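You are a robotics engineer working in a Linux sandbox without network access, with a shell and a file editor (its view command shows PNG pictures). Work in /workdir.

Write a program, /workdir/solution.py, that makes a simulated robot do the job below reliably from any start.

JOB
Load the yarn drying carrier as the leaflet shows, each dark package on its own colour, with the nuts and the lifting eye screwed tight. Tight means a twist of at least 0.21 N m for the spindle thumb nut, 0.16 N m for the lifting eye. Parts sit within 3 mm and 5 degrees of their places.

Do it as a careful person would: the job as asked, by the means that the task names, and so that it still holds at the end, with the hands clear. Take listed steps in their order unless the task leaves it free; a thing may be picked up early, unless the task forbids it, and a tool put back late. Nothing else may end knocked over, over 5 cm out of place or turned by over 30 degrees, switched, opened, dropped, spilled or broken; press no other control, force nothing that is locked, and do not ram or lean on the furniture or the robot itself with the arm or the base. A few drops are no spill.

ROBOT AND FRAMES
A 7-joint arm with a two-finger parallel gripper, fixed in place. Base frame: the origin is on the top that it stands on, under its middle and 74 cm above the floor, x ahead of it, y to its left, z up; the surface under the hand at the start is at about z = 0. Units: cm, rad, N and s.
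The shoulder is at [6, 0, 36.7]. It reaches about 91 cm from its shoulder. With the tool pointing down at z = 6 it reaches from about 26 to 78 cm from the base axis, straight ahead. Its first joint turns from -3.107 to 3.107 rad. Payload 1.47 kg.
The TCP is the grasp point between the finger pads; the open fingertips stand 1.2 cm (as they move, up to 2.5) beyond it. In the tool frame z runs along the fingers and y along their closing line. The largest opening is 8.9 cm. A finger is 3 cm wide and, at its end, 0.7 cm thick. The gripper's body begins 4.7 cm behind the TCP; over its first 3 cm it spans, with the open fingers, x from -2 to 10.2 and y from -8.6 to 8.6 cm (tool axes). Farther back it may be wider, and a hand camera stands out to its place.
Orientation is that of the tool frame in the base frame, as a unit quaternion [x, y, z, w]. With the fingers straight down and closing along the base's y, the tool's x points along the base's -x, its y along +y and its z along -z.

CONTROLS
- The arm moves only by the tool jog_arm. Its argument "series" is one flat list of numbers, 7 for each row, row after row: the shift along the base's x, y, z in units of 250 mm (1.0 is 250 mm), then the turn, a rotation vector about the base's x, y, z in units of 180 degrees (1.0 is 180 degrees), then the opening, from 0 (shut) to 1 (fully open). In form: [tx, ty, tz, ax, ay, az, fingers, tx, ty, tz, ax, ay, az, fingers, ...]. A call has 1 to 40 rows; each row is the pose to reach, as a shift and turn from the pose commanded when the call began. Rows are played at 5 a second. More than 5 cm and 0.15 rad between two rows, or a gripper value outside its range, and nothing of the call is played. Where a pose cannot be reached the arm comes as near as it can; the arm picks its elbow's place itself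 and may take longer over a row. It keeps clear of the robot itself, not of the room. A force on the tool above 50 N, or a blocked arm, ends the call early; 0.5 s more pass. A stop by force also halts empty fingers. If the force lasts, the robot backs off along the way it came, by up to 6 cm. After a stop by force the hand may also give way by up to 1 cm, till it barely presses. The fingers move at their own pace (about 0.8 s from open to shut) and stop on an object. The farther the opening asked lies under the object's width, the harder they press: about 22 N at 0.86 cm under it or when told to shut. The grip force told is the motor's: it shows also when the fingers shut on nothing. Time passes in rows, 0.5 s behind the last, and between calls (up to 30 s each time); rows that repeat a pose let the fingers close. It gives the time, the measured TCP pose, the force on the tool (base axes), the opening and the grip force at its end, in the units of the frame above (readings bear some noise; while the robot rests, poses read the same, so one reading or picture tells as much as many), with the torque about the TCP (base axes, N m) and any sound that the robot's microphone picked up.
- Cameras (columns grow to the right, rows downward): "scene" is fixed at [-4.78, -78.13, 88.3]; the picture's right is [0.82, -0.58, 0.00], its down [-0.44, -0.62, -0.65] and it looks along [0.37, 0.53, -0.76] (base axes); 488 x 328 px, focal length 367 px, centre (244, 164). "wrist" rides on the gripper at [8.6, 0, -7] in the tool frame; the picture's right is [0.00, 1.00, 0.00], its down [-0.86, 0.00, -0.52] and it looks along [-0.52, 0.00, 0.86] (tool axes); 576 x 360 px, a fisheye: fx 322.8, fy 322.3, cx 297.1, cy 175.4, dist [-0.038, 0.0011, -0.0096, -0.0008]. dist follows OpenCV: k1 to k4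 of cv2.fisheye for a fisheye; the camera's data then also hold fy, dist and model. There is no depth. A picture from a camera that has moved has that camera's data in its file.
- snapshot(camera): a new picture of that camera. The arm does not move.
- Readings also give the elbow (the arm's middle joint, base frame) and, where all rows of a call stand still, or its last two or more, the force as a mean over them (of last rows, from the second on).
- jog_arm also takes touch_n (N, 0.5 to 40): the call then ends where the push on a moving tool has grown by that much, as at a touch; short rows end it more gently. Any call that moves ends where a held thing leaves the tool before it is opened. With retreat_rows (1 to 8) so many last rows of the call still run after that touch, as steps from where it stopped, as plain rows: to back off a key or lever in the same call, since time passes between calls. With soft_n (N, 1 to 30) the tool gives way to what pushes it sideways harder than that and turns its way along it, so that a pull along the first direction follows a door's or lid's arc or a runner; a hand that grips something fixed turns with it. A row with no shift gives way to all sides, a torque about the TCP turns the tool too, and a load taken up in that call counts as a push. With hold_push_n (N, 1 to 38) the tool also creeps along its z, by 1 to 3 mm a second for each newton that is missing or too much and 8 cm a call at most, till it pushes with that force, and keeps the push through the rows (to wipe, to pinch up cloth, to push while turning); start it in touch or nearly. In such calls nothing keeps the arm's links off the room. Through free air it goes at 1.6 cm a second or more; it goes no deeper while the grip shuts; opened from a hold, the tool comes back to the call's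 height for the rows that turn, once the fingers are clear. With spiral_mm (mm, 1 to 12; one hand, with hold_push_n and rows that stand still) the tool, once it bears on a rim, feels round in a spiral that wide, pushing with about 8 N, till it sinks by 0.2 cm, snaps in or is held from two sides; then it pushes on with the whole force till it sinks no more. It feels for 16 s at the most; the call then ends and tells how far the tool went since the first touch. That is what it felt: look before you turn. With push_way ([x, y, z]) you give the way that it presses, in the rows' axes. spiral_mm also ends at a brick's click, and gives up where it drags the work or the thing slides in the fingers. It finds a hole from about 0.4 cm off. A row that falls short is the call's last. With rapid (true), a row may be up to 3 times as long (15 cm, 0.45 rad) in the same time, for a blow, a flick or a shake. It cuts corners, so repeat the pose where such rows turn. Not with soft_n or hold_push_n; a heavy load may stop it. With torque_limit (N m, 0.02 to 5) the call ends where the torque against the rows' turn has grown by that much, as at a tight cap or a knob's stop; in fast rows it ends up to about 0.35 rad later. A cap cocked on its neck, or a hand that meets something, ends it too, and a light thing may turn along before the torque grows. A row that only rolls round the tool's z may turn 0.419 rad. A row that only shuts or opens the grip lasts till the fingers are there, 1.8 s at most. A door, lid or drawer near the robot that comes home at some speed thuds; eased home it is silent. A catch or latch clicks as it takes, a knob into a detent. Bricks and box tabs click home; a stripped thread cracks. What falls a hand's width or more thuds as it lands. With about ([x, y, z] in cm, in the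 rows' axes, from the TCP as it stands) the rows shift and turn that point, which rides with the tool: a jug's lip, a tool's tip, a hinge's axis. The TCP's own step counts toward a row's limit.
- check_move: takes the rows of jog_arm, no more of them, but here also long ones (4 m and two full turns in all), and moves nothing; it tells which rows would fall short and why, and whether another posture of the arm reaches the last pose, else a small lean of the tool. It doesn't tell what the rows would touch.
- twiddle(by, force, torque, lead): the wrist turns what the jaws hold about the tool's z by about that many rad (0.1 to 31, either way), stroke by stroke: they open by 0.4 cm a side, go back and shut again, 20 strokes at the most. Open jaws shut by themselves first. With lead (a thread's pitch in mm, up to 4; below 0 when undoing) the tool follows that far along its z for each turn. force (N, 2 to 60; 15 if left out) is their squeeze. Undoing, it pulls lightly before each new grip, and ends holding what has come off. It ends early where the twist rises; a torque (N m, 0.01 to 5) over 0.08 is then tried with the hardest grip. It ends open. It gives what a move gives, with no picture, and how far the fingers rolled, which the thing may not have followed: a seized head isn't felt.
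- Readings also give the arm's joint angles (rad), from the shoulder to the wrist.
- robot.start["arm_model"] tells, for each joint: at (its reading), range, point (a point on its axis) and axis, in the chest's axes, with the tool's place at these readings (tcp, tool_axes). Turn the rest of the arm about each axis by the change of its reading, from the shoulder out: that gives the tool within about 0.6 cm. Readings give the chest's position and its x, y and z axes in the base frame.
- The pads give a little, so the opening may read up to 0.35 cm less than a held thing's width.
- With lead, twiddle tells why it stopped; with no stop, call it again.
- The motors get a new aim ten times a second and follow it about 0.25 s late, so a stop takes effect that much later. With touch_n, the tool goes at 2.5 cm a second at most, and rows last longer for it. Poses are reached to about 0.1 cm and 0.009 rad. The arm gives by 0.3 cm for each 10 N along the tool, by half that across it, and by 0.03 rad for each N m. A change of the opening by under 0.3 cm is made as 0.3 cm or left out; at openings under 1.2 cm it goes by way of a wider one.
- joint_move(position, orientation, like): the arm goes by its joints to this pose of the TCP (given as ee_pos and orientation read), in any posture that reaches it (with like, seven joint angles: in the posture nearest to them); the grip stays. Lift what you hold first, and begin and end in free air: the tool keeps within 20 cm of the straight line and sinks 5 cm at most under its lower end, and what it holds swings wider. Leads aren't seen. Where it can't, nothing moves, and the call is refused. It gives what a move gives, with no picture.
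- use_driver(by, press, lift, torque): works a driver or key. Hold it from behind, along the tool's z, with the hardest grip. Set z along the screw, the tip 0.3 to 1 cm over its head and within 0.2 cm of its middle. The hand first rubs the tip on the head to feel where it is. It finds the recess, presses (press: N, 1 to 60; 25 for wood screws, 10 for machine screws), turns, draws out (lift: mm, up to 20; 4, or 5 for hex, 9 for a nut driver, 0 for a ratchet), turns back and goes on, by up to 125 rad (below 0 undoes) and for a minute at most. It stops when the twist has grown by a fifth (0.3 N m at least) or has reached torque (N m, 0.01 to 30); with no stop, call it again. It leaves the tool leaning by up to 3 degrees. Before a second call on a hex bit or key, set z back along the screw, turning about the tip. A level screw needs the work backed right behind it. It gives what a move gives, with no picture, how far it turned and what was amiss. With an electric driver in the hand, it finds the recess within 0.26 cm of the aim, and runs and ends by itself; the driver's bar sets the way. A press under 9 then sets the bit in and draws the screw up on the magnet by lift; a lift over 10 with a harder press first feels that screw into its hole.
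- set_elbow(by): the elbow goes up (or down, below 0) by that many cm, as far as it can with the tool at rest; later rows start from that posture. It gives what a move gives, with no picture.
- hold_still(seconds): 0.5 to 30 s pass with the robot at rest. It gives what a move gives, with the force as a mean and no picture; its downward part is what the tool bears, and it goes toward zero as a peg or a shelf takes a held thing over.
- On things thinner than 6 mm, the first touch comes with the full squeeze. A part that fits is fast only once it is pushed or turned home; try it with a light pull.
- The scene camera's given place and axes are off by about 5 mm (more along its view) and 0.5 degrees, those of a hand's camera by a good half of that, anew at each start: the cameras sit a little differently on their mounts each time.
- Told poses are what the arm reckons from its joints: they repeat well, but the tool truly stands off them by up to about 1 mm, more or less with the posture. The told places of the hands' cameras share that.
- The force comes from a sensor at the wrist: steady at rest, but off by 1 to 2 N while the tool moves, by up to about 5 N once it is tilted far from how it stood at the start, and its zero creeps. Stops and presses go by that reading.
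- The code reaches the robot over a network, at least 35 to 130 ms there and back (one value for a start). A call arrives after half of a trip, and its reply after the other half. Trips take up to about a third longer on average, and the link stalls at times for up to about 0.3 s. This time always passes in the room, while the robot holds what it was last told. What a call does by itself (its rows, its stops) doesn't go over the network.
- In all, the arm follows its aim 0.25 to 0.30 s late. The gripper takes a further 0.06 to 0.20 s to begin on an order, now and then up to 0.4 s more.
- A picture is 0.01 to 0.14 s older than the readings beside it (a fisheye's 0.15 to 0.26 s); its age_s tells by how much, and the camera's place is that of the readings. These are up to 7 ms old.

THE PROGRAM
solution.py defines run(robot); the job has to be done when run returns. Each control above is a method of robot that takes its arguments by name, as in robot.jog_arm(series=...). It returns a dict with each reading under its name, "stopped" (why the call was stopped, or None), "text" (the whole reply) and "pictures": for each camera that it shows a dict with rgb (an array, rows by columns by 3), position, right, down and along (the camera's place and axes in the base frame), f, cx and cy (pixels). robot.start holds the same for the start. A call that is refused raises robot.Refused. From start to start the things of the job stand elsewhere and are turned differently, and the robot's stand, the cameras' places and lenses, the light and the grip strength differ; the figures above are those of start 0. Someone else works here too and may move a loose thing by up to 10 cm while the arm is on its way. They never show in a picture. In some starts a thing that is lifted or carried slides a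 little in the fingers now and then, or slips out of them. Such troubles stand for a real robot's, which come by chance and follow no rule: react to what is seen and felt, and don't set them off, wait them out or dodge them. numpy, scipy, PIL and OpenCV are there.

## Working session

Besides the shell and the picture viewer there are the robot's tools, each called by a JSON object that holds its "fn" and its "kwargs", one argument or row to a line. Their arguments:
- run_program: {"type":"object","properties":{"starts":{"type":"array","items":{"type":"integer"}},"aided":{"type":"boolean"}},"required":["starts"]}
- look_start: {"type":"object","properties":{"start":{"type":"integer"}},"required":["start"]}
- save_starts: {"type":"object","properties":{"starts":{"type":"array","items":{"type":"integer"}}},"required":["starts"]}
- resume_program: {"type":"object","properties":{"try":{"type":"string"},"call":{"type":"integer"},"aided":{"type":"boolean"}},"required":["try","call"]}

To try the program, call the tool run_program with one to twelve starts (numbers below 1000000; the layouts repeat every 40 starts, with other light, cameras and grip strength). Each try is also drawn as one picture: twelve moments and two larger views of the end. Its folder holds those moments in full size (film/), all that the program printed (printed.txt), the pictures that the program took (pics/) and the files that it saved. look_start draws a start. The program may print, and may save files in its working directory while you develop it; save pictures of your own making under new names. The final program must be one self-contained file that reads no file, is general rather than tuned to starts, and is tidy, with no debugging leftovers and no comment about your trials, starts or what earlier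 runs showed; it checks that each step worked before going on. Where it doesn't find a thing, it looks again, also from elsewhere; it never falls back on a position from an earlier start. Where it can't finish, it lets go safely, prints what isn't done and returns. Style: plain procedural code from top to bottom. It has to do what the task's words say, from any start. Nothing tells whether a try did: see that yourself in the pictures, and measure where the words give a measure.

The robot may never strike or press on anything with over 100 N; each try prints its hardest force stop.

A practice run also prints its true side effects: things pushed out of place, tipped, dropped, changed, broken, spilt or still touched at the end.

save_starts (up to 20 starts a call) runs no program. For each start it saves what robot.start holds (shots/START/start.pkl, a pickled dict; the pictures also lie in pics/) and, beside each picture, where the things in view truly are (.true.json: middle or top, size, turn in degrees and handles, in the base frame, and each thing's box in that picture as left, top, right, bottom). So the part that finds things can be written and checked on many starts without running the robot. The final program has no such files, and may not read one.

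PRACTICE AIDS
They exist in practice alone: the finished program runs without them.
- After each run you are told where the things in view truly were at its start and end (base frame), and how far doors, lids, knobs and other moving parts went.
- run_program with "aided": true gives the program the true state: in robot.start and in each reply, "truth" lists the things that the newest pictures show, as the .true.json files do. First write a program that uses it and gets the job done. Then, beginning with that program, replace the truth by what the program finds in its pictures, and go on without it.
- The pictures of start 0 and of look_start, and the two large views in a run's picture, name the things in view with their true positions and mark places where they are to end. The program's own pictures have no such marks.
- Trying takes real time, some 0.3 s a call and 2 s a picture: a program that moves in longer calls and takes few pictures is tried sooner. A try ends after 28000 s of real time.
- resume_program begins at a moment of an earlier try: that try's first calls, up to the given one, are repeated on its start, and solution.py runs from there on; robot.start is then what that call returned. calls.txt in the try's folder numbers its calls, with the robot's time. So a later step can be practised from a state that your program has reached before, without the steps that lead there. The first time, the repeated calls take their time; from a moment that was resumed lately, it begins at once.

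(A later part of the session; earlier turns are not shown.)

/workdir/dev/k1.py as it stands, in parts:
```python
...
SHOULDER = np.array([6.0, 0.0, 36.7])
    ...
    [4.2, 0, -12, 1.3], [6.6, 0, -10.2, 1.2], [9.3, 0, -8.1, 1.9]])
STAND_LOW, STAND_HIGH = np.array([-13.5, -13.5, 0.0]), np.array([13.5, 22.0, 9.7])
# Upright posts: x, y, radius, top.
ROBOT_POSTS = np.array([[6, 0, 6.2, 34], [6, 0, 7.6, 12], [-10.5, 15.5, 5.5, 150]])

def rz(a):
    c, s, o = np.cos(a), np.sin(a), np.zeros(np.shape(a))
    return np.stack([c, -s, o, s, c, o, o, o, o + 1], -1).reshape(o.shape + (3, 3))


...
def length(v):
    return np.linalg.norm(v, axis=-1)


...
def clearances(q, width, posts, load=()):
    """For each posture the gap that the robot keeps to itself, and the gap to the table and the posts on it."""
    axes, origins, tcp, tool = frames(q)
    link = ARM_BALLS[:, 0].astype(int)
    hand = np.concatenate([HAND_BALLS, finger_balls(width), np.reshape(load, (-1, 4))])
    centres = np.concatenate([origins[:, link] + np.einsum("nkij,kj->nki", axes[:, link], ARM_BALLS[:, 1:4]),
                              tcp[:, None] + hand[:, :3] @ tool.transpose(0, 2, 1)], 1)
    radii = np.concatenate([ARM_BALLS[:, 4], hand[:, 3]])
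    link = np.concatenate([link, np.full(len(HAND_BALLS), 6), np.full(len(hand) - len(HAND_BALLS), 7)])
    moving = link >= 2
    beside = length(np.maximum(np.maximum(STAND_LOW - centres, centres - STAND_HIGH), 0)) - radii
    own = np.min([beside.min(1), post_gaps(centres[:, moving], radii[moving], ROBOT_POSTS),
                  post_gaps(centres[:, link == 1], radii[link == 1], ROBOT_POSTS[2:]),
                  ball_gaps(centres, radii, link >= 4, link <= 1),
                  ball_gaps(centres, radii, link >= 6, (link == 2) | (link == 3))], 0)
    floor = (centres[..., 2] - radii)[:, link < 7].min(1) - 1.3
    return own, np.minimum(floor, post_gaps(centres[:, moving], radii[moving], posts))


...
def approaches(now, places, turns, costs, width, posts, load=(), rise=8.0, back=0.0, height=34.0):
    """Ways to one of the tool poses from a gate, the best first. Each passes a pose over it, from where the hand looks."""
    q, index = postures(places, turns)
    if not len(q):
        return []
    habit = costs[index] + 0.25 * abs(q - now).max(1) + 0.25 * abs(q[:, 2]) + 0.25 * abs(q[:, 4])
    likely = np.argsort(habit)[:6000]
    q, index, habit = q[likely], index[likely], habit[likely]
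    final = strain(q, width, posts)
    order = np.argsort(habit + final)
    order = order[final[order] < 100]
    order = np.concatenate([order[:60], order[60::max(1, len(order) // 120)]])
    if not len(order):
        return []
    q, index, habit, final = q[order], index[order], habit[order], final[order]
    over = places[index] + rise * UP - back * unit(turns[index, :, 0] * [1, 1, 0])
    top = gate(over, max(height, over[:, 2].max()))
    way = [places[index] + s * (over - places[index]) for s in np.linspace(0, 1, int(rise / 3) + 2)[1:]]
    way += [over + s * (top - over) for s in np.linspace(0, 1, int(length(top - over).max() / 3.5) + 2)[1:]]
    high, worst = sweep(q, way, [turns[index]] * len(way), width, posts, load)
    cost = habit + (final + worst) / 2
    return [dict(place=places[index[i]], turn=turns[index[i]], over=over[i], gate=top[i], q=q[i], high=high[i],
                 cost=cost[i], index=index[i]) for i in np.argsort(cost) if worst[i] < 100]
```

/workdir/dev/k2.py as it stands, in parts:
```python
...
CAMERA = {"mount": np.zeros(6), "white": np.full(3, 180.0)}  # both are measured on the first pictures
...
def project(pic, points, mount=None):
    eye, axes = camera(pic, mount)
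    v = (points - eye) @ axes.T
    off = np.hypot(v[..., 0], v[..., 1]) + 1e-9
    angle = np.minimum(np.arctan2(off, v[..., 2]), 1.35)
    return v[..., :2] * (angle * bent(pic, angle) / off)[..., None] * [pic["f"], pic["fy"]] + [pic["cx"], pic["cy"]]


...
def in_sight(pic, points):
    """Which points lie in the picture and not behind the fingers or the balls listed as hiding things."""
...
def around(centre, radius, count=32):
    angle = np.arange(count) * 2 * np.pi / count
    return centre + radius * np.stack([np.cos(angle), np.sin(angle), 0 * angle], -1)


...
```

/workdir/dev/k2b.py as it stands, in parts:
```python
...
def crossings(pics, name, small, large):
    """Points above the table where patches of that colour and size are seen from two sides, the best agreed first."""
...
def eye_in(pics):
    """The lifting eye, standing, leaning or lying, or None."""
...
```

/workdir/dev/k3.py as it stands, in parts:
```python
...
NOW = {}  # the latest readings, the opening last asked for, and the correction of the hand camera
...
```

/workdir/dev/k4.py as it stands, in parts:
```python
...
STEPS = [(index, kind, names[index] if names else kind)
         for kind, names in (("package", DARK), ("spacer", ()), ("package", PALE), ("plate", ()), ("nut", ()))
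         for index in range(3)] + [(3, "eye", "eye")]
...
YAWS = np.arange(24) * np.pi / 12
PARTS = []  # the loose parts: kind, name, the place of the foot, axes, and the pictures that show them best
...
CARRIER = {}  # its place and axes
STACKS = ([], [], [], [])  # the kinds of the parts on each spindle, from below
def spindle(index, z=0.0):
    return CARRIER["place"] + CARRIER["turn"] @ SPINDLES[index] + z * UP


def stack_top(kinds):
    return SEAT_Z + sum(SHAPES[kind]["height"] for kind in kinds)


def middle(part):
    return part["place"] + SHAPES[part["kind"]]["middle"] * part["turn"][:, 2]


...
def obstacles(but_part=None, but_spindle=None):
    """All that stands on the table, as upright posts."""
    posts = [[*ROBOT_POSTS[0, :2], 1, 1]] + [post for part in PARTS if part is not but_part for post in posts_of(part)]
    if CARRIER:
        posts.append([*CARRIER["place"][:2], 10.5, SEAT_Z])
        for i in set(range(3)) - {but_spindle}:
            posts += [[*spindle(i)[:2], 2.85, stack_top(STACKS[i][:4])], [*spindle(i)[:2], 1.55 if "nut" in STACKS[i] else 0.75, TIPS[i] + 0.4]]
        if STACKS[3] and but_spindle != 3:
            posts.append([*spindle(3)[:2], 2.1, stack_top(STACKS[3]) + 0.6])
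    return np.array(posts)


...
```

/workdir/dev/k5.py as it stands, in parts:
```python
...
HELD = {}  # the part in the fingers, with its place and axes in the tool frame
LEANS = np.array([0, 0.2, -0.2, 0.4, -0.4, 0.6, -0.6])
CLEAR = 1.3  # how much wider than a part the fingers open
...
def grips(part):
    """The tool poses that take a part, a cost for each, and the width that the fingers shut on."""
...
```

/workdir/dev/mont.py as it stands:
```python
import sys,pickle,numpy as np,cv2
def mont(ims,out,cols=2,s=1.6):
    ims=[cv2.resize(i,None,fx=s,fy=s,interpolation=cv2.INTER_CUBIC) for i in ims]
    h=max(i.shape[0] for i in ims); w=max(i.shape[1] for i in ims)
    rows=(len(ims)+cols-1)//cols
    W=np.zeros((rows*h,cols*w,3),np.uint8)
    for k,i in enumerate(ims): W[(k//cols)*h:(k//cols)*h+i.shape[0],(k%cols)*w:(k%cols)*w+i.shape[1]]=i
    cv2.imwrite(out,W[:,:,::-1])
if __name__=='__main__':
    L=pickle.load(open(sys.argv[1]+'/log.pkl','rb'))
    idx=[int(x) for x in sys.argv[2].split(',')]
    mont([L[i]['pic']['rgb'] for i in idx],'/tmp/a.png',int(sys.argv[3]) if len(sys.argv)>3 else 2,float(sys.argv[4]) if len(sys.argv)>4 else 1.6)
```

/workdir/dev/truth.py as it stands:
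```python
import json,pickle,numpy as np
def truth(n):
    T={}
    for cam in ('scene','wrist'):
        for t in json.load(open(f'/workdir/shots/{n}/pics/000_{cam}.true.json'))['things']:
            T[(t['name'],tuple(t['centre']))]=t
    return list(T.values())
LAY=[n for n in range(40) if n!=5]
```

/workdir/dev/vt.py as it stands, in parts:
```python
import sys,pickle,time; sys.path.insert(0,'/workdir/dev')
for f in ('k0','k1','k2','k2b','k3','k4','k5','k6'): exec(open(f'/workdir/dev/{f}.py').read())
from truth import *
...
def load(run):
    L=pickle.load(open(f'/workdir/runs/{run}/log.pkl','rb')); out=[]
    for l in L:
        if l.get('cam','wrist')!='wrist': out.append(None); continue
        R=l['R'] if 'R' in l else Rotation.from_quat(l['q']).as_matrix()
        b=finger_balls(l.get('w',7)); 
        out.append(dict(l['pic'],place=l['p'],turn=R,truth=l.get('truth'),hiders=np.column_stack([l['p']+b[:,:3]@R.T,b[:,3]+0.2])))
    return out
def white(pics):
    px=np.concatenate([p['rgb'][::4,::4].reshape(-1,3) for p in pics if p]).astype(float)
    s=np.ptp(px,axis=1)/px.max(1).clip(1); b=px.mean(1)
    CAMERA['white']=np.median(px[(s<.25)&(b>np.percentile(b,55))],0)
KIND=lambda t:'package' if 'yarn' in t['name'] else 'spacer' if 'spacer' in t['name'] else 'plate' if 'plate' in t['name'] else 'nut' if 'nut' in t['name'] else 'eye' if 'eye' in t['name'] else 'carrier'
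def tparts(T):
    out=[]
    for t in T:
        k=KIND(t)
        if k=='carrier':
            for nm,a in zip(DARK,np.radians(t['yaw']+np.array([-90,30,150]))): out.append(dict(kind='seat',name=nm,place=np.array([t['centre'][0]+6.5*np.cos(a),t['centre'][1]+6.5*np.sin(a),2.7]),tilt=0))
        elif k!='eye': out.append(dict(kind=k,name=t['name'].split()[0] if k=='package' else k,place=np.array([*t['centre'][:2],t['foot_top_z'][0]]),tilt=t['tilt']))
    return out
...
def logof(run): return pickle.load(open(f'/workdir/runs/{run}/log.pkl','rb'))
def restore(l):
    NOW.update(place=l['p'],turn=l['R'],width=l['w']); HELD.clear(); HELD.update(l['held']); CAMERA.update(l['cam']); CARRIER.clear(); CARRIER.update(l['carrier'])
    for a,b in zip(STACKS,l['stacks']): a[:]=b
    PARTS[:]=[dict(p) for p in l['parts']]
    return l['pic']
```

```bash
cd /workdir; cat > dev/t1.py <<'E'
from vt import *
L=logof('018_start48'); print([(i,l['held']['width']) for i,l in enumerate(L) if l['held'] and l['held']['kind']=='plate'])
E
cd dev; python3 t1.py; cd ..; grep "@" runs/019_start15/trace.txt | sed 's/stopped in row//; s/ q \[[^]]*\]//; s/ yaw [-0-9.]*//' | cut -c1-150 | grep -v "still\|t: " | head -56; sed -n '/^30[4-9] /p;/^32[0-9] /p' runs/018_start48/calls.txt | tr '\n' ';'
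```

```text
[(51, 5.25), (78, 5.25), (131, 5.29), (158, 5.29)]
 @@ (0, 0) {'soft_n': 1, 'touch_n': 7} from [42.5  17.47 21.45]
 @ down t 118.5 p [42.55 17.46 14.52] lean [0.22 0.46] F [0.0, -0.4, -0.2] T [0.07, 0.0, 0.01] w 4.65 None
 @ carrier ([47.9, 13.9], -125.0) [([42.5, 17.6, 20.6], 0), ([40.0, -15.9, 1.1], 0), ([34.2, -21.7, 1.1], 0)]
 @@ (0.25, 0) {'soft_n': 1, 'touch_n': 7} from [42.49 17.21 21.51]
 @ down t 130.6 p [42.46 17.44 14.49] lean [-0.01  1.15] F [0.5, 0.6, 0.0] T [0.01, -0.01, 0.0] w 4.65 None
 @ carrier ([47.9, 13.9], -125.0) [([42.5, 17.6, 20.7], 0), ([40.0, -15.9, 1.1], 0), ([34.2, -21.7, 1.1], 0)]
 @@ (0, 0.25) {'soft_n': 1, 'touch_n': 7} from [42.33 17.49 21.44]
 @ down t 142.9 p [42.42 17.53 14.43] lean [0.59 0.17] F [0.5, 0.3, 0.1] T [0.01, 0.02, 0.0] w 4.65 None
 @ carrier ([47.9, 13.9], -125.0) [([42.5, 17.5, 20.6], 0), ([40.0, -15.9, 1.1], 0), ([34.2, -21.7, 1.1], 0)]
 @@ (-0.25, 0) {'soft_n': 2} from [42.6  17.66 21.46]
 @ down t 155.2 p [42.57 17.56 14.52] lean [0.13 0.39] F [-0.1, -0.6, 0.2] T [0.04, 0.03, 0.01] w 4.65 None
 @ carrier ([47.9, 13.9], -125.0) [([42.6, 17.5, 20.6], 0), ([40.0, -15.9, 1.1], 0), ([34.2, -21.7, 1.1], 0)]
 @@ (0, -0.25) {'soft_n': 2} from [42.75 17.4  21.37]
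 @ down t 167.2 p [42.57 17.45 14.55] lean [0.11 0.8 ] F [0.0, 0.6, 0.4] T [0.02, 0.03, 0.01] w 4.65 None
 @ carrier ([47.9, 13.9], -125.0) [([42.5, 17.6, 20.7], 0), ([40.0, -15.9, 1.1], 0), ([34.2, -21.7, 1.1], 0)]
 @@ (0.25, 0) {'hold_push_n': 4, 'spiral_mm': 4, 'push_way': [0, 0, -1]} from [42.49 17.15 21.5 ]
 @ spiral t 186.5 p [42.49 17.44 13.65] lean [0.74 1.29] F [-0.4, -0.2, 1.4] T [0.01, 0.01, 0.01] w 4.65  5: it sank and bears again, or is held from 
 @ carrier ([47.9, 13.9], -125.0) [([42.5, 17.5, 20.7], 1), ([40.0, -15.9, 1.1], 0), ([34.2, -21.7, 1.1], 0)]
 @@ (0, 0.25) {'hold_push_n': 4, 'spiral_mm': 4, 'push_way': [0, 0, -1], 'soft_n': 1} from [42.26 17.53 21.45]
 @ spiral t 209.9 p [42.41 17.54 14.73] lean [0.36 0.28] F [3.4, 1.1, 1.3] T [0.05, -0.04, -0.01] w 4.65 None
 @ carrier ([47.9, 13.9], -125.0) [([42.5, 17.6, 20.6], 0), ([40.0, -15.9, 1.1], 0), ([34.2, -21.7, 1.1], 0)]
 @ spiral t 284.7 p [42.12 17.87 20.52] lean [ 0.21 -6.95] F [2.6, -0.9, 5.4] T [0.12, 0.03, 0.01] w 2.97 None
 @@ nut 0 ([47.6, 14.1], -122.0)
 @ tw t 348.3 p [42.23 17.83 20.37] lean [-0.56 -7.65] F [0.3, 0.1, 0.3] T [-0.01, 0.05, -0.01] w 4.47 None
 @ tw t 412.6 p [42.05 17.95 20.31] lean [-0.56 -8.33] F [0.3, 0.2, 0.4] T [-0.02, 0.04, 0.0] w 4.59 None
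 @ tw t 451.6 p [42.16 17.93 20.23] lean [-1.22 -8.85] F [0.4, 0.2, 0.4] T [-0.04, 0.07, -0.01] w 4.68 the twist at the wrist rose to the torque asked
 @ carrier ([47.6, 14.2], -122.0) [([42.1, 17.6, 17.8], 0), ([29.8, -2.4, 1.4], 0), ([23.6, -8.5, 1.4], 0)]
 @ spiral t 495.7 p [47.28  7.56 20.4 ] lean [ 0.47 -0.01] F [1.6, -0.2, 1.0] T [-0.01, 0.06, 0.01] w 3.09  5: it sank and bears again, or is held fro
 @@ nut 1 ([47.6, 14.0], -123.0)
 @ shut t 501.1 p [47.27  7.57 20.4 ] lean [-0.23  0.46] F [0.7, 0.2, 0.3] T [-0.04, 0.15, -0.02] w 3.12 None
 @ roll t 503.3 p [47.26  7.57 20.35] lean [ 0.58 -0.04] F [0.7, 0.3, 0.4] T [0.0, 0.07, 0.02] w 3.12 None
 @ shut t 508.9 p [47.26  7.6  20.37] lean [-0.33  0.52] F [-0.4, -0.2, 0.8] T [0.0, 0.08, 0.01] w 3.12 None
 @ roll t 511.9 p [47.31  7.51 20.33] lean [ 0.55 -0.15] F [1.0, -0.1, 0.2] T [-0.01, 0.02, -0.02] w 3.12 None
 @ shut t 517.8 p [47.28  7.52 20.33] lean [-0.33  0.52] F [-1.2, -0.4, 0.6] T [-0.03, 0.11, 0.01] w 3.09 None
 @ roll t 520.0 p [47.25  7.54 20.27] lean [ 0.58 -0.04] F [0.2, 0.2, 0.5] T [-0.02, 0.08, 0.03] w 3.09 None
 @ shut t 525.2 p [47.26  7.56 20.35] lean [-0.33  0.52] F [-0.7, -0.2, 0.7] T [-0.02, 0.07, 0.01] w 3.0 None
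 @ roll t 527.4 p [47.29  7.52 20.3 ] lean [ 0.52 -0.26] F [0.3, 0.0, 0.5] T [-0.01, 0.04, 0.04] w 3.0 None
 @ shut t 532.7 p [47.27  7.53 20.29] lean [-0.26  0.62] F [-1.6, -0.7, 0.8] T [0.01, 0.14, 0.01] w 3.03 None
 @ roll t 534.9 p [47.26  7.54 20.25] lean [ 0.63 -0.29] F [1.4, 0.2, 0.2] T [-0.02, 0.09, 0.0] w 3.03 None
 @ shut t 540.2 p [47.26  7.54 20.18] lean [-0.19  0.71] F [0.3, 0.1, 0.5] T [-0.03, 0.06, -0.02] w 3.12 None
 @ roll t 543.2 p [47.25  7.55 20.14] lean [ 0.6 -0.4] F [2.0, 0.2, -2.1] T [0.0, 0.03, -0.02] w 3.12 None
 @ carrier ([47.6, 14.0], -123.0) [([42.2, 17.6, 17.8], 0), ([47.2, 7.5, 18.3], 0), ([23.6, -8.5, 1.4], 0)]
 @ spiral t 601.4 p [53.35 16.84 20.4 ] lean [0.36 0.07] F [5.5, 1.5, 1.9] T [0.07, 0.12, 0.03] w 3.0 None
 @@ nut 2 ([47.6, 14.0], -123.0)
 @ tw t 654.2 p [53.46 16.95 20.13] lean [-0.42 -0.97] F [0.4, 0.0, 0.6] T [-0.01, 0.05, 0.01] w 4.47 None
 @ tw t 717.8 p [53.45 16.98 19.84] lean [-0.66 -1.48] F [0.3, 0.0, 0.3] T [0.01, 0.03, 0.02] w 4.47 None
 @ tw t 756.4 p [53.47 16.97 19.56] lean [-0.54 -1.43] F [0.4, 0.0, 0.2] T [-0.01, 0.06, 0.0] w 4.53 the twist at the wrist rose to the torque asked f
 @ carrier ([47.6, 14.0], -123.0) [([42.2, 17.6, 17.8], 0), ([47.3, 7.5, 18.3], 0), ([53.4, 16.9, 17.8], 0)]
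304 456.6 s jog_arm;305 457.4 s jog_arm;306 459.1 s jog_arm;307 460.4 s jog_arm;308 461.5 s hold_still;309 461.6 s snapshot;320 474.1 s snapshot;321 475.4 s jog_arm;322 477.7 s jog_arm;323 479.2 s jog_arm;324 480.9 s jog_arm;325 483.5 s jog_arm;326 486.6 s joint_move;327 486.7 s check_move;328 487.9 s hold_still;329 488.0 s snapshot;
```

```bash
cd /workdir; cat > dev/t1.py <<'E'
from vt import *
for run in [f'018_start{s}' for s in (0,41,3,48,10,12,54,15)]+['019_start48']:
    L=logof(run); o=[]; n=0
    for i,l in enumerate(L):
        if l['held'] and not L[i-1]['held']:
            n+=1
            if abs(l['held']['width']-l['w'])>.03: o.append('%s %.2f>%.2f'%(l['held']['kind'][:2],l['held']['width'],l['w']))
    print(run,n,o)
E
cd dev; python3 t1.py; grep "held \[" ../runs/019_start48/trace.txt | cut -c1-100
```

```text
018_start0 7 ['sp 4.64>4.68']
018_start41 6 []
018_start3 13 []
018_start48 13 ['pl 5.25>5.14', 'pl 5.25>0.00', 'pl 5.29>0.00']
018_start10 14 ['pa 5.60>5.56', 'nu 3.00>2.96']
018_start12 12 []
018_start54 13 []
018_start15 14 []
019_start48 12 ['pl 5.29>5.22', 'pl 5.22>5.03']
   held [0.05 0.   2.35] [ 0. -0. -1.] -> [-0.01  0.14  2.97] [-0.  0. -1.]
   held [-0.08 -0.    2.39] [ 0.  0. -1.] -> [-0.09  0.15  2.4 ] [ 0.  0. -1.]
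   held [-0.   -0.    2.35] [-0.  0. -1.] -> [0.   0.13 2.32] [-0.  0. -1.]
   held [-0.02 -0.    2.55] [ 0.  0. -1.] -> [-0.07  0.13  2.54] [ 0. -0. -1.]
   held [ 0.   -0.    2.43] [-0.01  0.   -1.  ] -> [-0.05  0.04  2.42] [-0.01  0.   -1.  ]
   held [ 0.03 -0.    2.44] [-0.  0. -1.] -> [0.06 0.11 2.41] [-0.  0. -1.]
   held [-0.09  0.    2.4 ] [-0. -0. -1.] -> [-0.13  0.04  2.46] [-0.  0. -1.]
   held [0.05 0.   2.42] [ 0. -0. -1.] -> [0.05 0.09 2.28] [ 0.  0. -1.]
   held [ 0.03 -0.    2.38] [ 0.  0. -1.] -> [0.12 0.05 2.24] [ 0. -0. -1.]
   held [-0.06  0.    2.46] [-0. -0. -1.] -> [0.01 0.01 2.42] [-0. -0. -1.]
   held [ 0.02 -0.    2.47] [ 0.  0. -1.] -> [-0.04  0.1   2.51] [ 0.  0. -1.]
   held [-0.06 -0.    2.48] [-0.  0. -1.] -> [-0.07  0.09  2.49] [-0.  0. -1.]
```

```bash
cd /workdir; cat > dev/t1.py <<'E'
from vt import *
for n in LAY:
    o=[(t['name'].split()[0]+' '+KIND(t),t['centre'],t['tilt'],t['foot_top_z']) for t in truth(n) if KIND(t) not in('eye','carrier') and t['tilt']>4]
    if o: print(n,o)
ims=[]
for n in (7,9,23):
    pics=load(f'014_start{n}'); white(pics); CAMERA['mount']=np.zeros(6)
    for t in truth(n):
        if KIND(t) not in('eye','carrier') and t['tilt']>6:
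            c=np.array(t['centre']); ps=sorted((p for p in pics if in_sight(p,c[None])[0]),key=lambda p:length(p['position']-c))[:4]
            row=[]
            for p in ps:
                u=project(p,c); K=300/(70 if KIND(t)=='package' else 40); row.append(cv2.warpAffine(p['rgb'],np.array([[K,0,150-K*u[0]],[0,K,150-K*u[1]]]),(300,300),flags=cv2.INTER_CUBIC))
            ims.append(np.hstack((row+[row[0]*0]*4)[:4]))
cv2.imwrite('/workdir/pics/a.png',np.vstack(ims)[...,::-1])
# stand views
ims=[]
for s in (12,0,10,15):
    L=logof(f'018_start{s}'); c=np.array([13.5,-13.5,6.]); best=None
    for l in L:
        pic=restore(l)
        if in_sight(pic,around(c,4)).all() and pic['position'][0]>22 and pic['position'][1]<-17 and (best is None or pic['position'][2]<best['position'][2]): best=pic
    im=best['rgb'].copy()
    for z in (0,5,9.7):
        for P_ in (np.linspace([13.5,-13.5,z],[13.5,22,z],30),np.linspace([13.5,-13.5,z],[-13.5,-13.5,z],30)):
            for u in project(best,P_): cv2.circle(im,(int(u[0]),int(u[1])),1,(255,0,255),-1)
    ims.append(im)
cv2.imwrite('/workdir/pics/b.png',np.vstack([np.hstack(ims[:2]),np.hstack(ims[2:])])[...,::-1])
E
cd dev; python3 t1.py
```

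```text
7 [('white package', [41.5, 61.8, 3.7], 14, [0.0, 7.4]), ('spindle nut', [32.5, -12.1, 1.4], 180, [0.5, 2.2])]
9 [('white package', [36.9, 25.1, 3.7], 81, [0.0, 7.4])]
19 [('pink package', [21.0, 49.3, 3.9], 8, [0.5, 7.3])]
23 [('spindle nut', [25.3, -3.6, 1.8], 45, [-0.3, 4.0])]
25 [('red package', [47.4, 45.5, 3.1], 10, [-0.4, 6.7])]
36 [('spindle nut', [21.9, -11.5, 1.5], 8, [0.4, 2.6])]
```

View /workdir/pics/a.png

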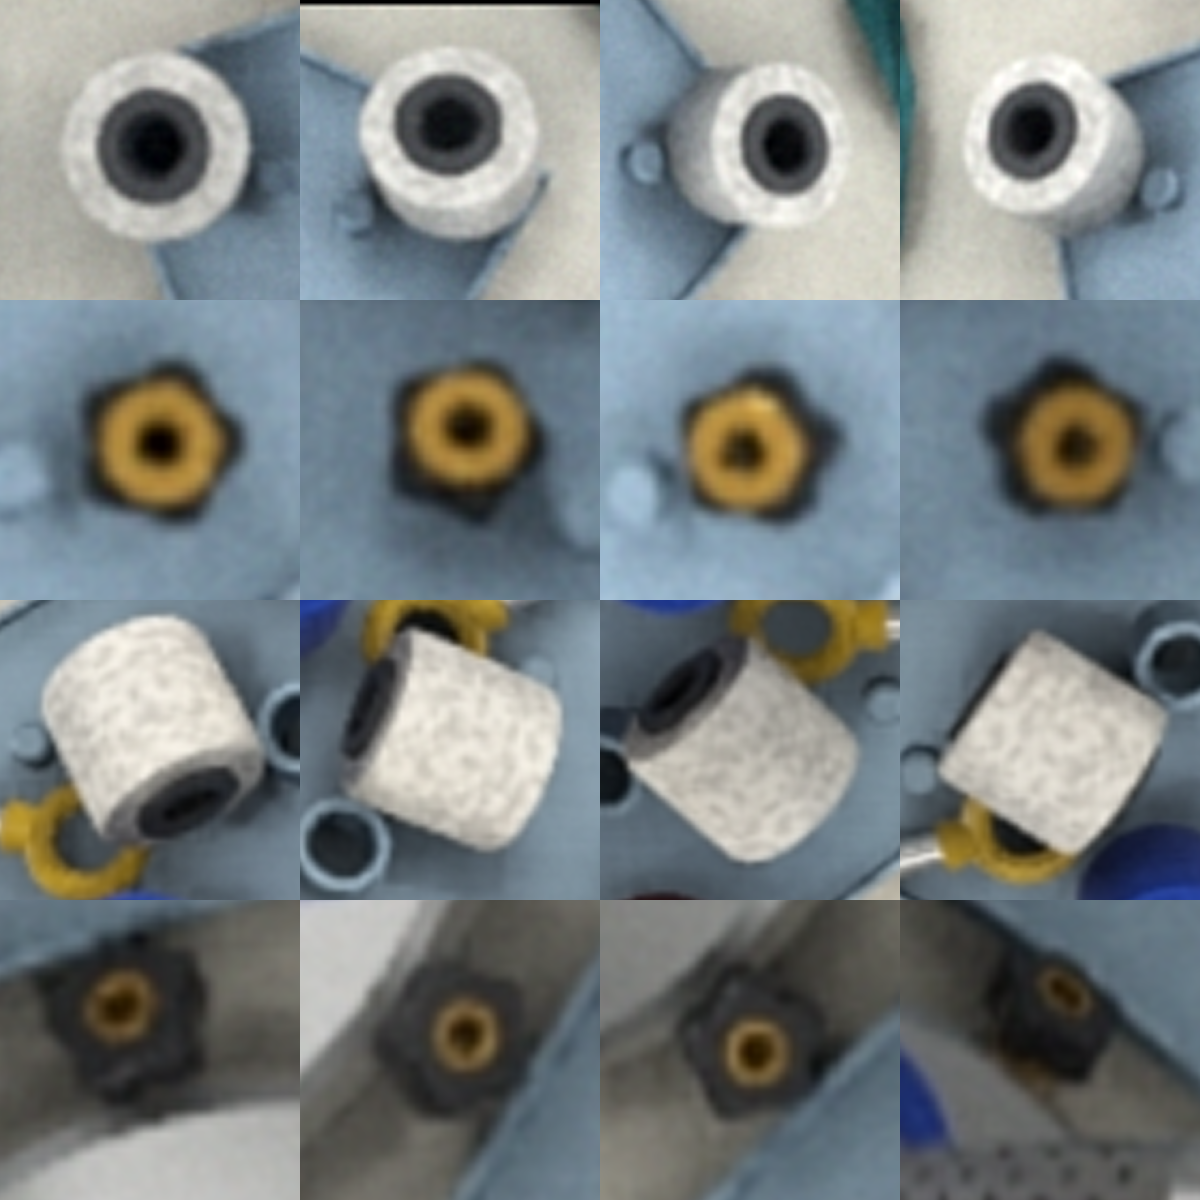

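View /workdir/pics/b.png

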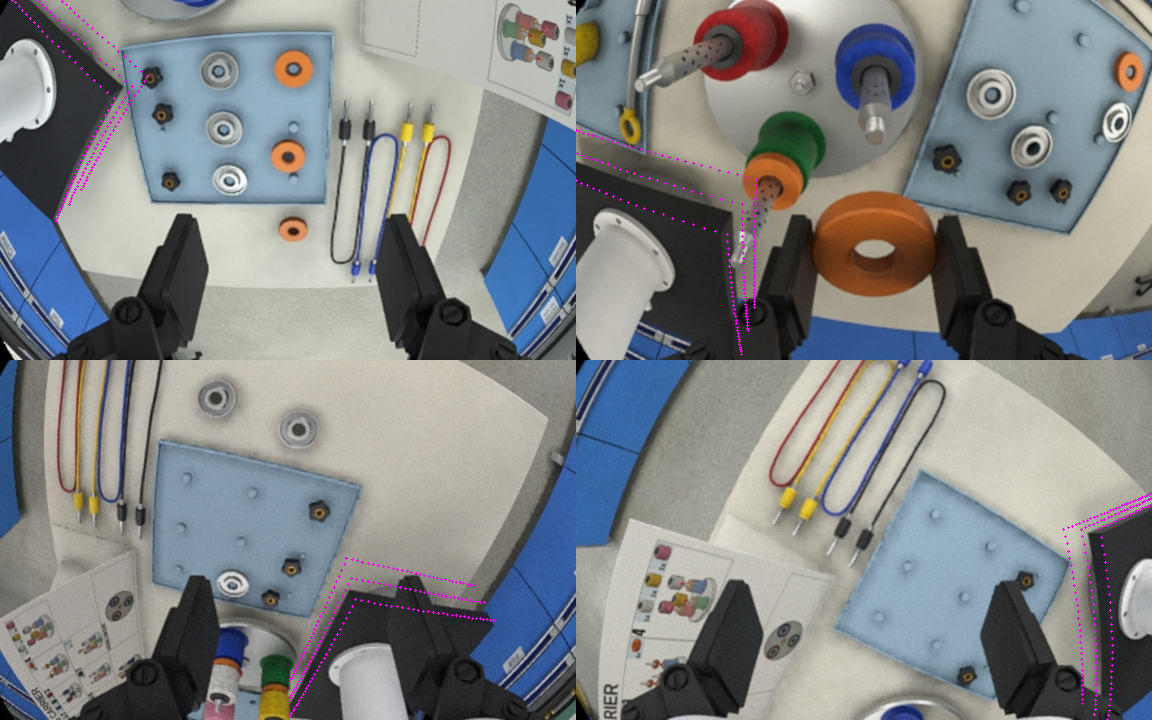

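```bash
cd /workdir; cat > dev/t1.py <<'E'
from vt import *
ims=[]
for s,i in ((12,79),(10,98),(12,99),(3,63)):
    L=logof(f'018_start{s}'); best=restore(L[i]); im=best['rgb'].copy(); im=np.clip(255*(im/255.)**.6,0,255).astype(np.uint8)
    for z,col in ((6,(255,255,0)),(9.7,(255,0,255))):
        for P_ in (np.linspace([13.5,-13.5,z],[13.5,22,z],72),np.linspace([13.5,-13.5,z],[-13.5,-13.5,z],55)):
            for u in project(best,P_): cv2.circle(im,(int(u[0]),int(u[1])),1,col,-1)
    for u in project(best,around(np.array([6,0,0.]),10,90)): cv2.circle(im,(int(u[0]),int(u[1])),1,(0,255,0),-1)
    for u in project(best,around(np.array([0,0,0.]),13,90)): cv2.circle(im,(int(u[0]),int(u[1])),1,(255,0,0),-1)
    ims.append(im)
cv2.imwrite('/workdir/pics/b.png',np.vstack([np.hstack(ims[:2]),np.hstack(ims[2:])])[...,::-1])
E
cd dev; python3 t1.py
```

```text
(no output)
```

View /workdir/pics/b.png

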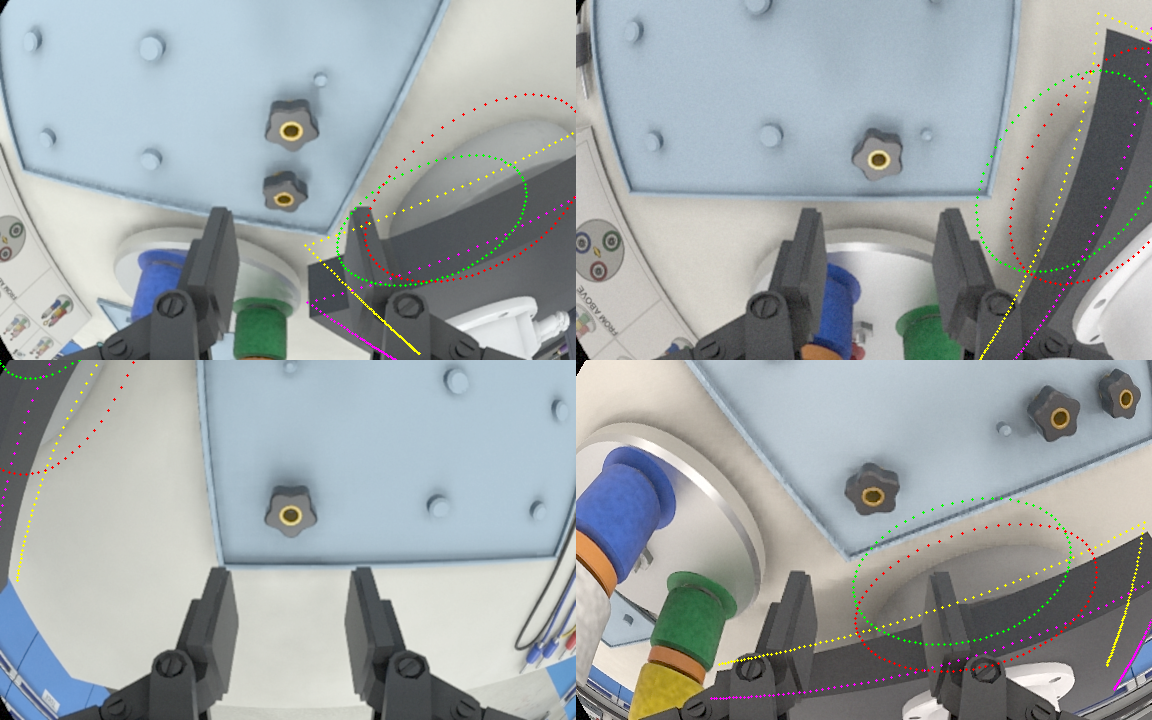

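```bash
cd /workdir; cp dev/k?*.py dev/old/ 2>/dev/null; python3 - <<'E'
def sub(f,a,b,n=1):
    s=open(f'/workdir/dev/{f}.py').read(); assert s.count(a)>=1,(f,a); open(f'/workdir/dev/{f}.py','w').write(s.replace(a,b))
def between(f,a,b,new):
    s=open(f'/workdir/dev/{f}.py').read(); i=s.index(a); j=s.index(b,i) if b else len(s); open(f'/workdir/dev/{f}.py','w').write(s[:i]+new+s[j:])
sub('k1','np.array([-13.5, -13.5, 0.0])','np.array([-13.5, -13.5, 6.5])')
sub('k1','[[6, 0, 6.2, 34], [6, 0, 7.6, 12], [-10.5','[[0, 0, 11.3, 7], [6, 0, 6.2, 34], [6, 0, 7.6, 12], [-10.5')
sub('k1','ROBOT_POSTS[2:]','ROBOT_POSTS[-1:]')
sub('k1','''    habit = costs[index] + 0.25 * abs(q - now).max(1) + 0.25 * abs(q[:, 2]) + 0.25 * abs(q[:, 4])
''','''    habit = costs[index] + 0.25 * abs(q - now).max(1) + 0.25 * abs(q[:, 2]) + 0.25 * abs(q[:, 4]) + 2 * (abs(q[:, 4]) > 1.3)
''')
sub('k1','''    cost = habit + (final + worst) / 2
''','''    flipped = (high[:, 5] < 0.15) | (abs(high[:, 4]) > 1.6)
    cost = habit + (final + worst) / 2 + 4 * flipped
''')
sub('k4','[*ROBOT_POSTS[0, :2], 1, 1]','[*SHOULDER[:2], 1, 1]')
sub('k5','LEANS = np.array([0, 0.2, -0.2, 0.4, -0.4, 0.6, -0.6])','LEANS = np.array([0, 0.2, -0.2, 0.4, -0.4, 0.6, -0.6, 0.8, -0.8])')
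E
cat > dev/t3.py <<'E'
from vt import *
import sys
res=[]
for n in LAY:
    T=truth(n); c=[t for t in T if KIND(t)=='carrier'][0]
    CARRIER.update(place=np.array([*c['centre'][:2],0.]),turn=rz(np.radians(c['yaw']-90)))
    PARTS[:]=[dict(p,turn=np.eye(3),pics=[]) for p in tparts(T) if p['kind']!='seat']
    for s in STACKS: s.clear()
    q=np.array([0,-.3,0,2.2,0,1.4,0.]); o=[]
    for index,kind,name in STEPS[:-1]:
        ps=[p for p in PARTS if p['name']==name]
        if ps:
            part=ps[0]; places,turns,costs,width=grips(part)
            w=approaches(q,places,turns,costs,width+CLEAR,obstacles(but_part=part),[[0,0,2.6,width/2]])
            fl=lambda w:(w['high'][5]<.15)|(abs(w['high'][4])>1.6)
            if not w: o.append(f'NO {name} {part["place"][:2]}')
            else:
                w=w[0]; q=w['high']; ln=np.arccos(-w['turn'][2,2].clip(-1,1)); res.append((fl(w),ln,w['cost']))
                if fl(w) or ln>.3: o.append(f'{"F " if fl(w) else ""}{name[:2]}{part["place"][:2].round().astype(int)} l{ln:.1f} c{w["cost"]:.0f}')
                NOW.update(place=w['place'],turn=w['turn']); HELD.update(part,turn=w['turn'].T,place=w['turn'].T@(part['place']-w['place']),width=width)
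                PARTS[:]=[p for p in PARTS if p is not part]
                foot=max(stack_top(STACKS[index])+.15,14+HELD['place']@HELD['turn'][:,2]); tu=rz(YAWS)@HELD['turn'].T
                w=approaches(q,spindle(index,foot)-tu@HELD['place'],tu,np.zeros(24),width+CLEAR,obstacles(but_spindle=index),rise=20.3-foot,back=3.5)
                if not w: o.append(f'NOPUT {name}{index}')
                else:
                    q=w[0]['high']
                    if fl(w[0]): o.append(f'Fput {name[:2]}{index}')
                HELD.clear()
        STACKS[index].append(kind)
    if o: print(n,*o,sep='; ')
res=np.array(res,float); print(len(res),'flipped',res[:,0].sum(),'lean>0',(res[:,1]>.1).sum())
E
cd dev; time python3 t3.py
```

```text
0; gr[19 11] l0.4 c3
1; nu[18  1] l0.4 c4; nu[21 -8] l0.4 c3; nu[ 20 -17] l0.4 c3
2; Fput gr0; nu[20 -5] l0.4 c3
3; nu[20  2] l0.4 c4; nu[ 20 -10] l0.4 c4
4; nu[23  8] l0.6 c5; nu[21 -7] l0.4 c4; nu[23 -1] l0.6 c5
6; Fput gr0; Fput sp0; Fput ye0; Fput pl0; nu[ 20 -18] l0.4 c3
7; nu[20  5] l0.4 c4; nu[23 -1] l0.4 c4
8; nu[22  6] l0.4 c4; nu[22  0] l0.4 c4
9; Fput sp0; Fput ye0; Fput pl0; Fput nu0
10; Fput gr0; Fput sp0; Fput ye0; nu[23 -4] l0.4 c3; nu[ 22 -11] l0.4 c3
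12; NO nut [ 14.6 -14.3]; NO nut [ 14.6 -14.3]; NO nut [ 14.6 -14.3]
13; Fput gr0; Fput sp0; Fput ye0
14; nu[ 18 -11] l0.4 c3; nu[ 12 -17] l0.4 c4
15; wh[84 28] l0.6 c4; pi[72 42] l0.4 c3
16; Fput gr0; Fput sp0; Fput ye0; nu[19 -8] l0.4 c4
17; nu[20  5] l0.4 c3; nu[20 -3] l0.4 c3
18; Fput gr0; Fput sp0; Fput ye0; Fput pl0; nu[ 20 -10] l0.4 c3
19; Fput gr0; Fput sp0; Fput ye0; Fput pl0
20; nu[23 -9] l0.4 c4; nu[ 22 -15] l0.4 c3
21; nu[20  5] l0.4 c4; nu[ 21 -14] l0.4 c3
22; nu[21  3] l0.4 c3; nu[20 -3] l0.4 c4
23; Fput gr0; Fput sp0; Fput ye0; Fput pl0; NO nut [25.3 -3.6]; NO nut [25.3 -3.6]; NO nut [25.3 -3.6]
24; wh[37 73] l0.4 c3; nu[20  7] l0.4 c4; nu[21  1] l0.4 c3
25; nu[20  0] l0.4 c4; nu[20 -8] l0.4 c3
26; nu[20  5] l0.4 c4; nu[21 -9] l0.4 c4
27; pl[28 -4] l0.4 c3; nu[20 -4] l0.6 c6; nu[19 -8] l0.4 c3
28; Fput gr0; Fput sp0; Fput ye0; Fput pl0
29; nu[23  3] l0.6 c5; nu[20 -8] l0.4 c4
31; nu[ 12 -17] l0.4 c3
32; Fput gr0; Fput sp0; Fput ye0; Fput pl0
33; pl[27 -9] l0.4 c3; nu[20 -5] l0.4 c3; nu[ 20 -13] l0.4 c3
35; Fput gr0; Fput sp0; Fput ye0; nu[20 -5] l0.4 c3; nu[ 20 -13] l0.4 c3
36; pl[24  7] l0.4 c4; nu[20 -3] l0.4 c3
37; nu[20 -8] l0.4 c3
38; nu[20  5] l0.4 c3; nu[20 -3] l0.4 c3; nu[ 20 -11] l0.4 c3
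39; nu[ 23 -12] l0.4 c3
578 flipped 0.0 lean>0 95
real	5m38.454s
user	4m56.456s
sys	0m42.036s
```

```bash
cd /workdir; cat > dev/t1.py <<'E'
from vt import *
ims=[]
for s in (48,41,12,0,54,15):
    L=logof(f'018_start{s}'); restore(L[14]); pics=[l['pic'] for l in L[:12]]
    te=[t for l in L for t in l['truth'] if 'eye' in t['name']]
    cr=crossings(pics,'yellow',3,8)
    for n in (8,12):
        t=time.time(); e=eye_in(pics[:n]); print(s,n,None if e is None else (middle(e),e['turn'][:,2]),'%.1fs'%(time.time()-t))
    print('   cross',[c.round(1) for c in cr],te[-1]['centre'] if te else '')
E
cd dev; python3 t1.py; grep -n "eye_in\|> survey" ../runs/018_start48/trace.txt | head -12 | cut -c1-80
```

```text
48 8 None 0.1s
48 12 (array([24.15, 47.36,  1.4 ]), array([-0.73,  0.68,  0.01])) 2.5s
   cross [array([55.4, -9.2,  0.9]), array([24.3, 47.2,  1.3]), array([27.1, 53.1,  3.4]), array([58.9, -3.4,  1. ]), array([26.8, 53.2,  1.3]), array([27.1, 48.7, 15.5])] 
41 8 (array([28.95, 37.99,  2.3 ]), array([-0.89, -0.36, -0.29])) 1.0s
41 12 (array([39.31, 49.14,  1.55]), array([ 1.  , -0.03,  0.05])) 2.1s
   cross [array([29.4, 38.2,  2.5]), array([39. , 49.2,  1.5]), array([29.6, 38.4,  4.5]), array([58.9, -8.3,  0.9]), array([55.5, -8.2,  1.1])] 
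12 8 (array([49.49,  8.84,  1.96]), array([-0.92, -0.4 ,  0.04])) 1.1s
12 12 (array([60.69,  8.87,  1.45]), array([-0.33, -0.94, -0.01])) 2.5s
   cross [array([50.1,  9.3,  2. ]), array([50.2,  9.3,  3.9]), array([60.8,  9.2,  1.3]), array([50.3,  8.6,  0. ]), array([ 29. , -47.6,   2.6])] 
0 8 (array([17.24,  4.39,  1.5 ]), array([-0.99,  0.13, -0.03])) 1.9s
0 12 (array([17.26,  4.42,  1.63]), array([-0.88, -0.47, -0.02])) 1.7s
   cross [array([17.6,  4.3,  1.6]), array([28. , 13.8,  2.9]), array([26.7, -2.8, 15.9])] 
54 8 (array([53.67, 28.74,  1.5 ]), array([0.31, 0.95, 0.  ])) 1.7s
54 12 (array([53.67, 28.75,  1.46]), array([0.28, 0.96, 0.03])) 2.3s
   cross [array([53.5, 28.5,  1.4]), array([51.5,  9.2,  3.8]), array([51. ,  9.2,  1.8]), array([ 33.1, -45.4,   0.4]), array([ 39.2, -44. ,   0.9])] [51.4, 21.4, 1.4]
15 8 (array([58.59, 38.15,  1.76]), array([-0.99,  0.16,  0.02])) 0.6s
15 12 (array([58.58, 38.17,  1.75]), array([-0.99,  0.15,  0.03])) 1.4s
   cross [array([58.8, 38.2,  1.4]), array([65.9, 24.4,  3.1]), array([ 53.3, -30. ,   1.1])] 
1: > survey  t=1
11:  < eye_in  = None
17:  < eye_in  = {eye [37.16 35.13  1.28]}
383:  > survey  t=495
393:   < eye_in  = None
396:   < eye_in  = None
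405:   < eye_in  = {eye [37.03 35.01  2.16]}
433:  > survey  t=629
443:   < eye_in  = None
446:   < eye_in  = None
455:   < eye_in  = {eye [37.05 35.02  2.21]}
462:   < eye_in  = {eye [37.19 35.16  1.46]}
```

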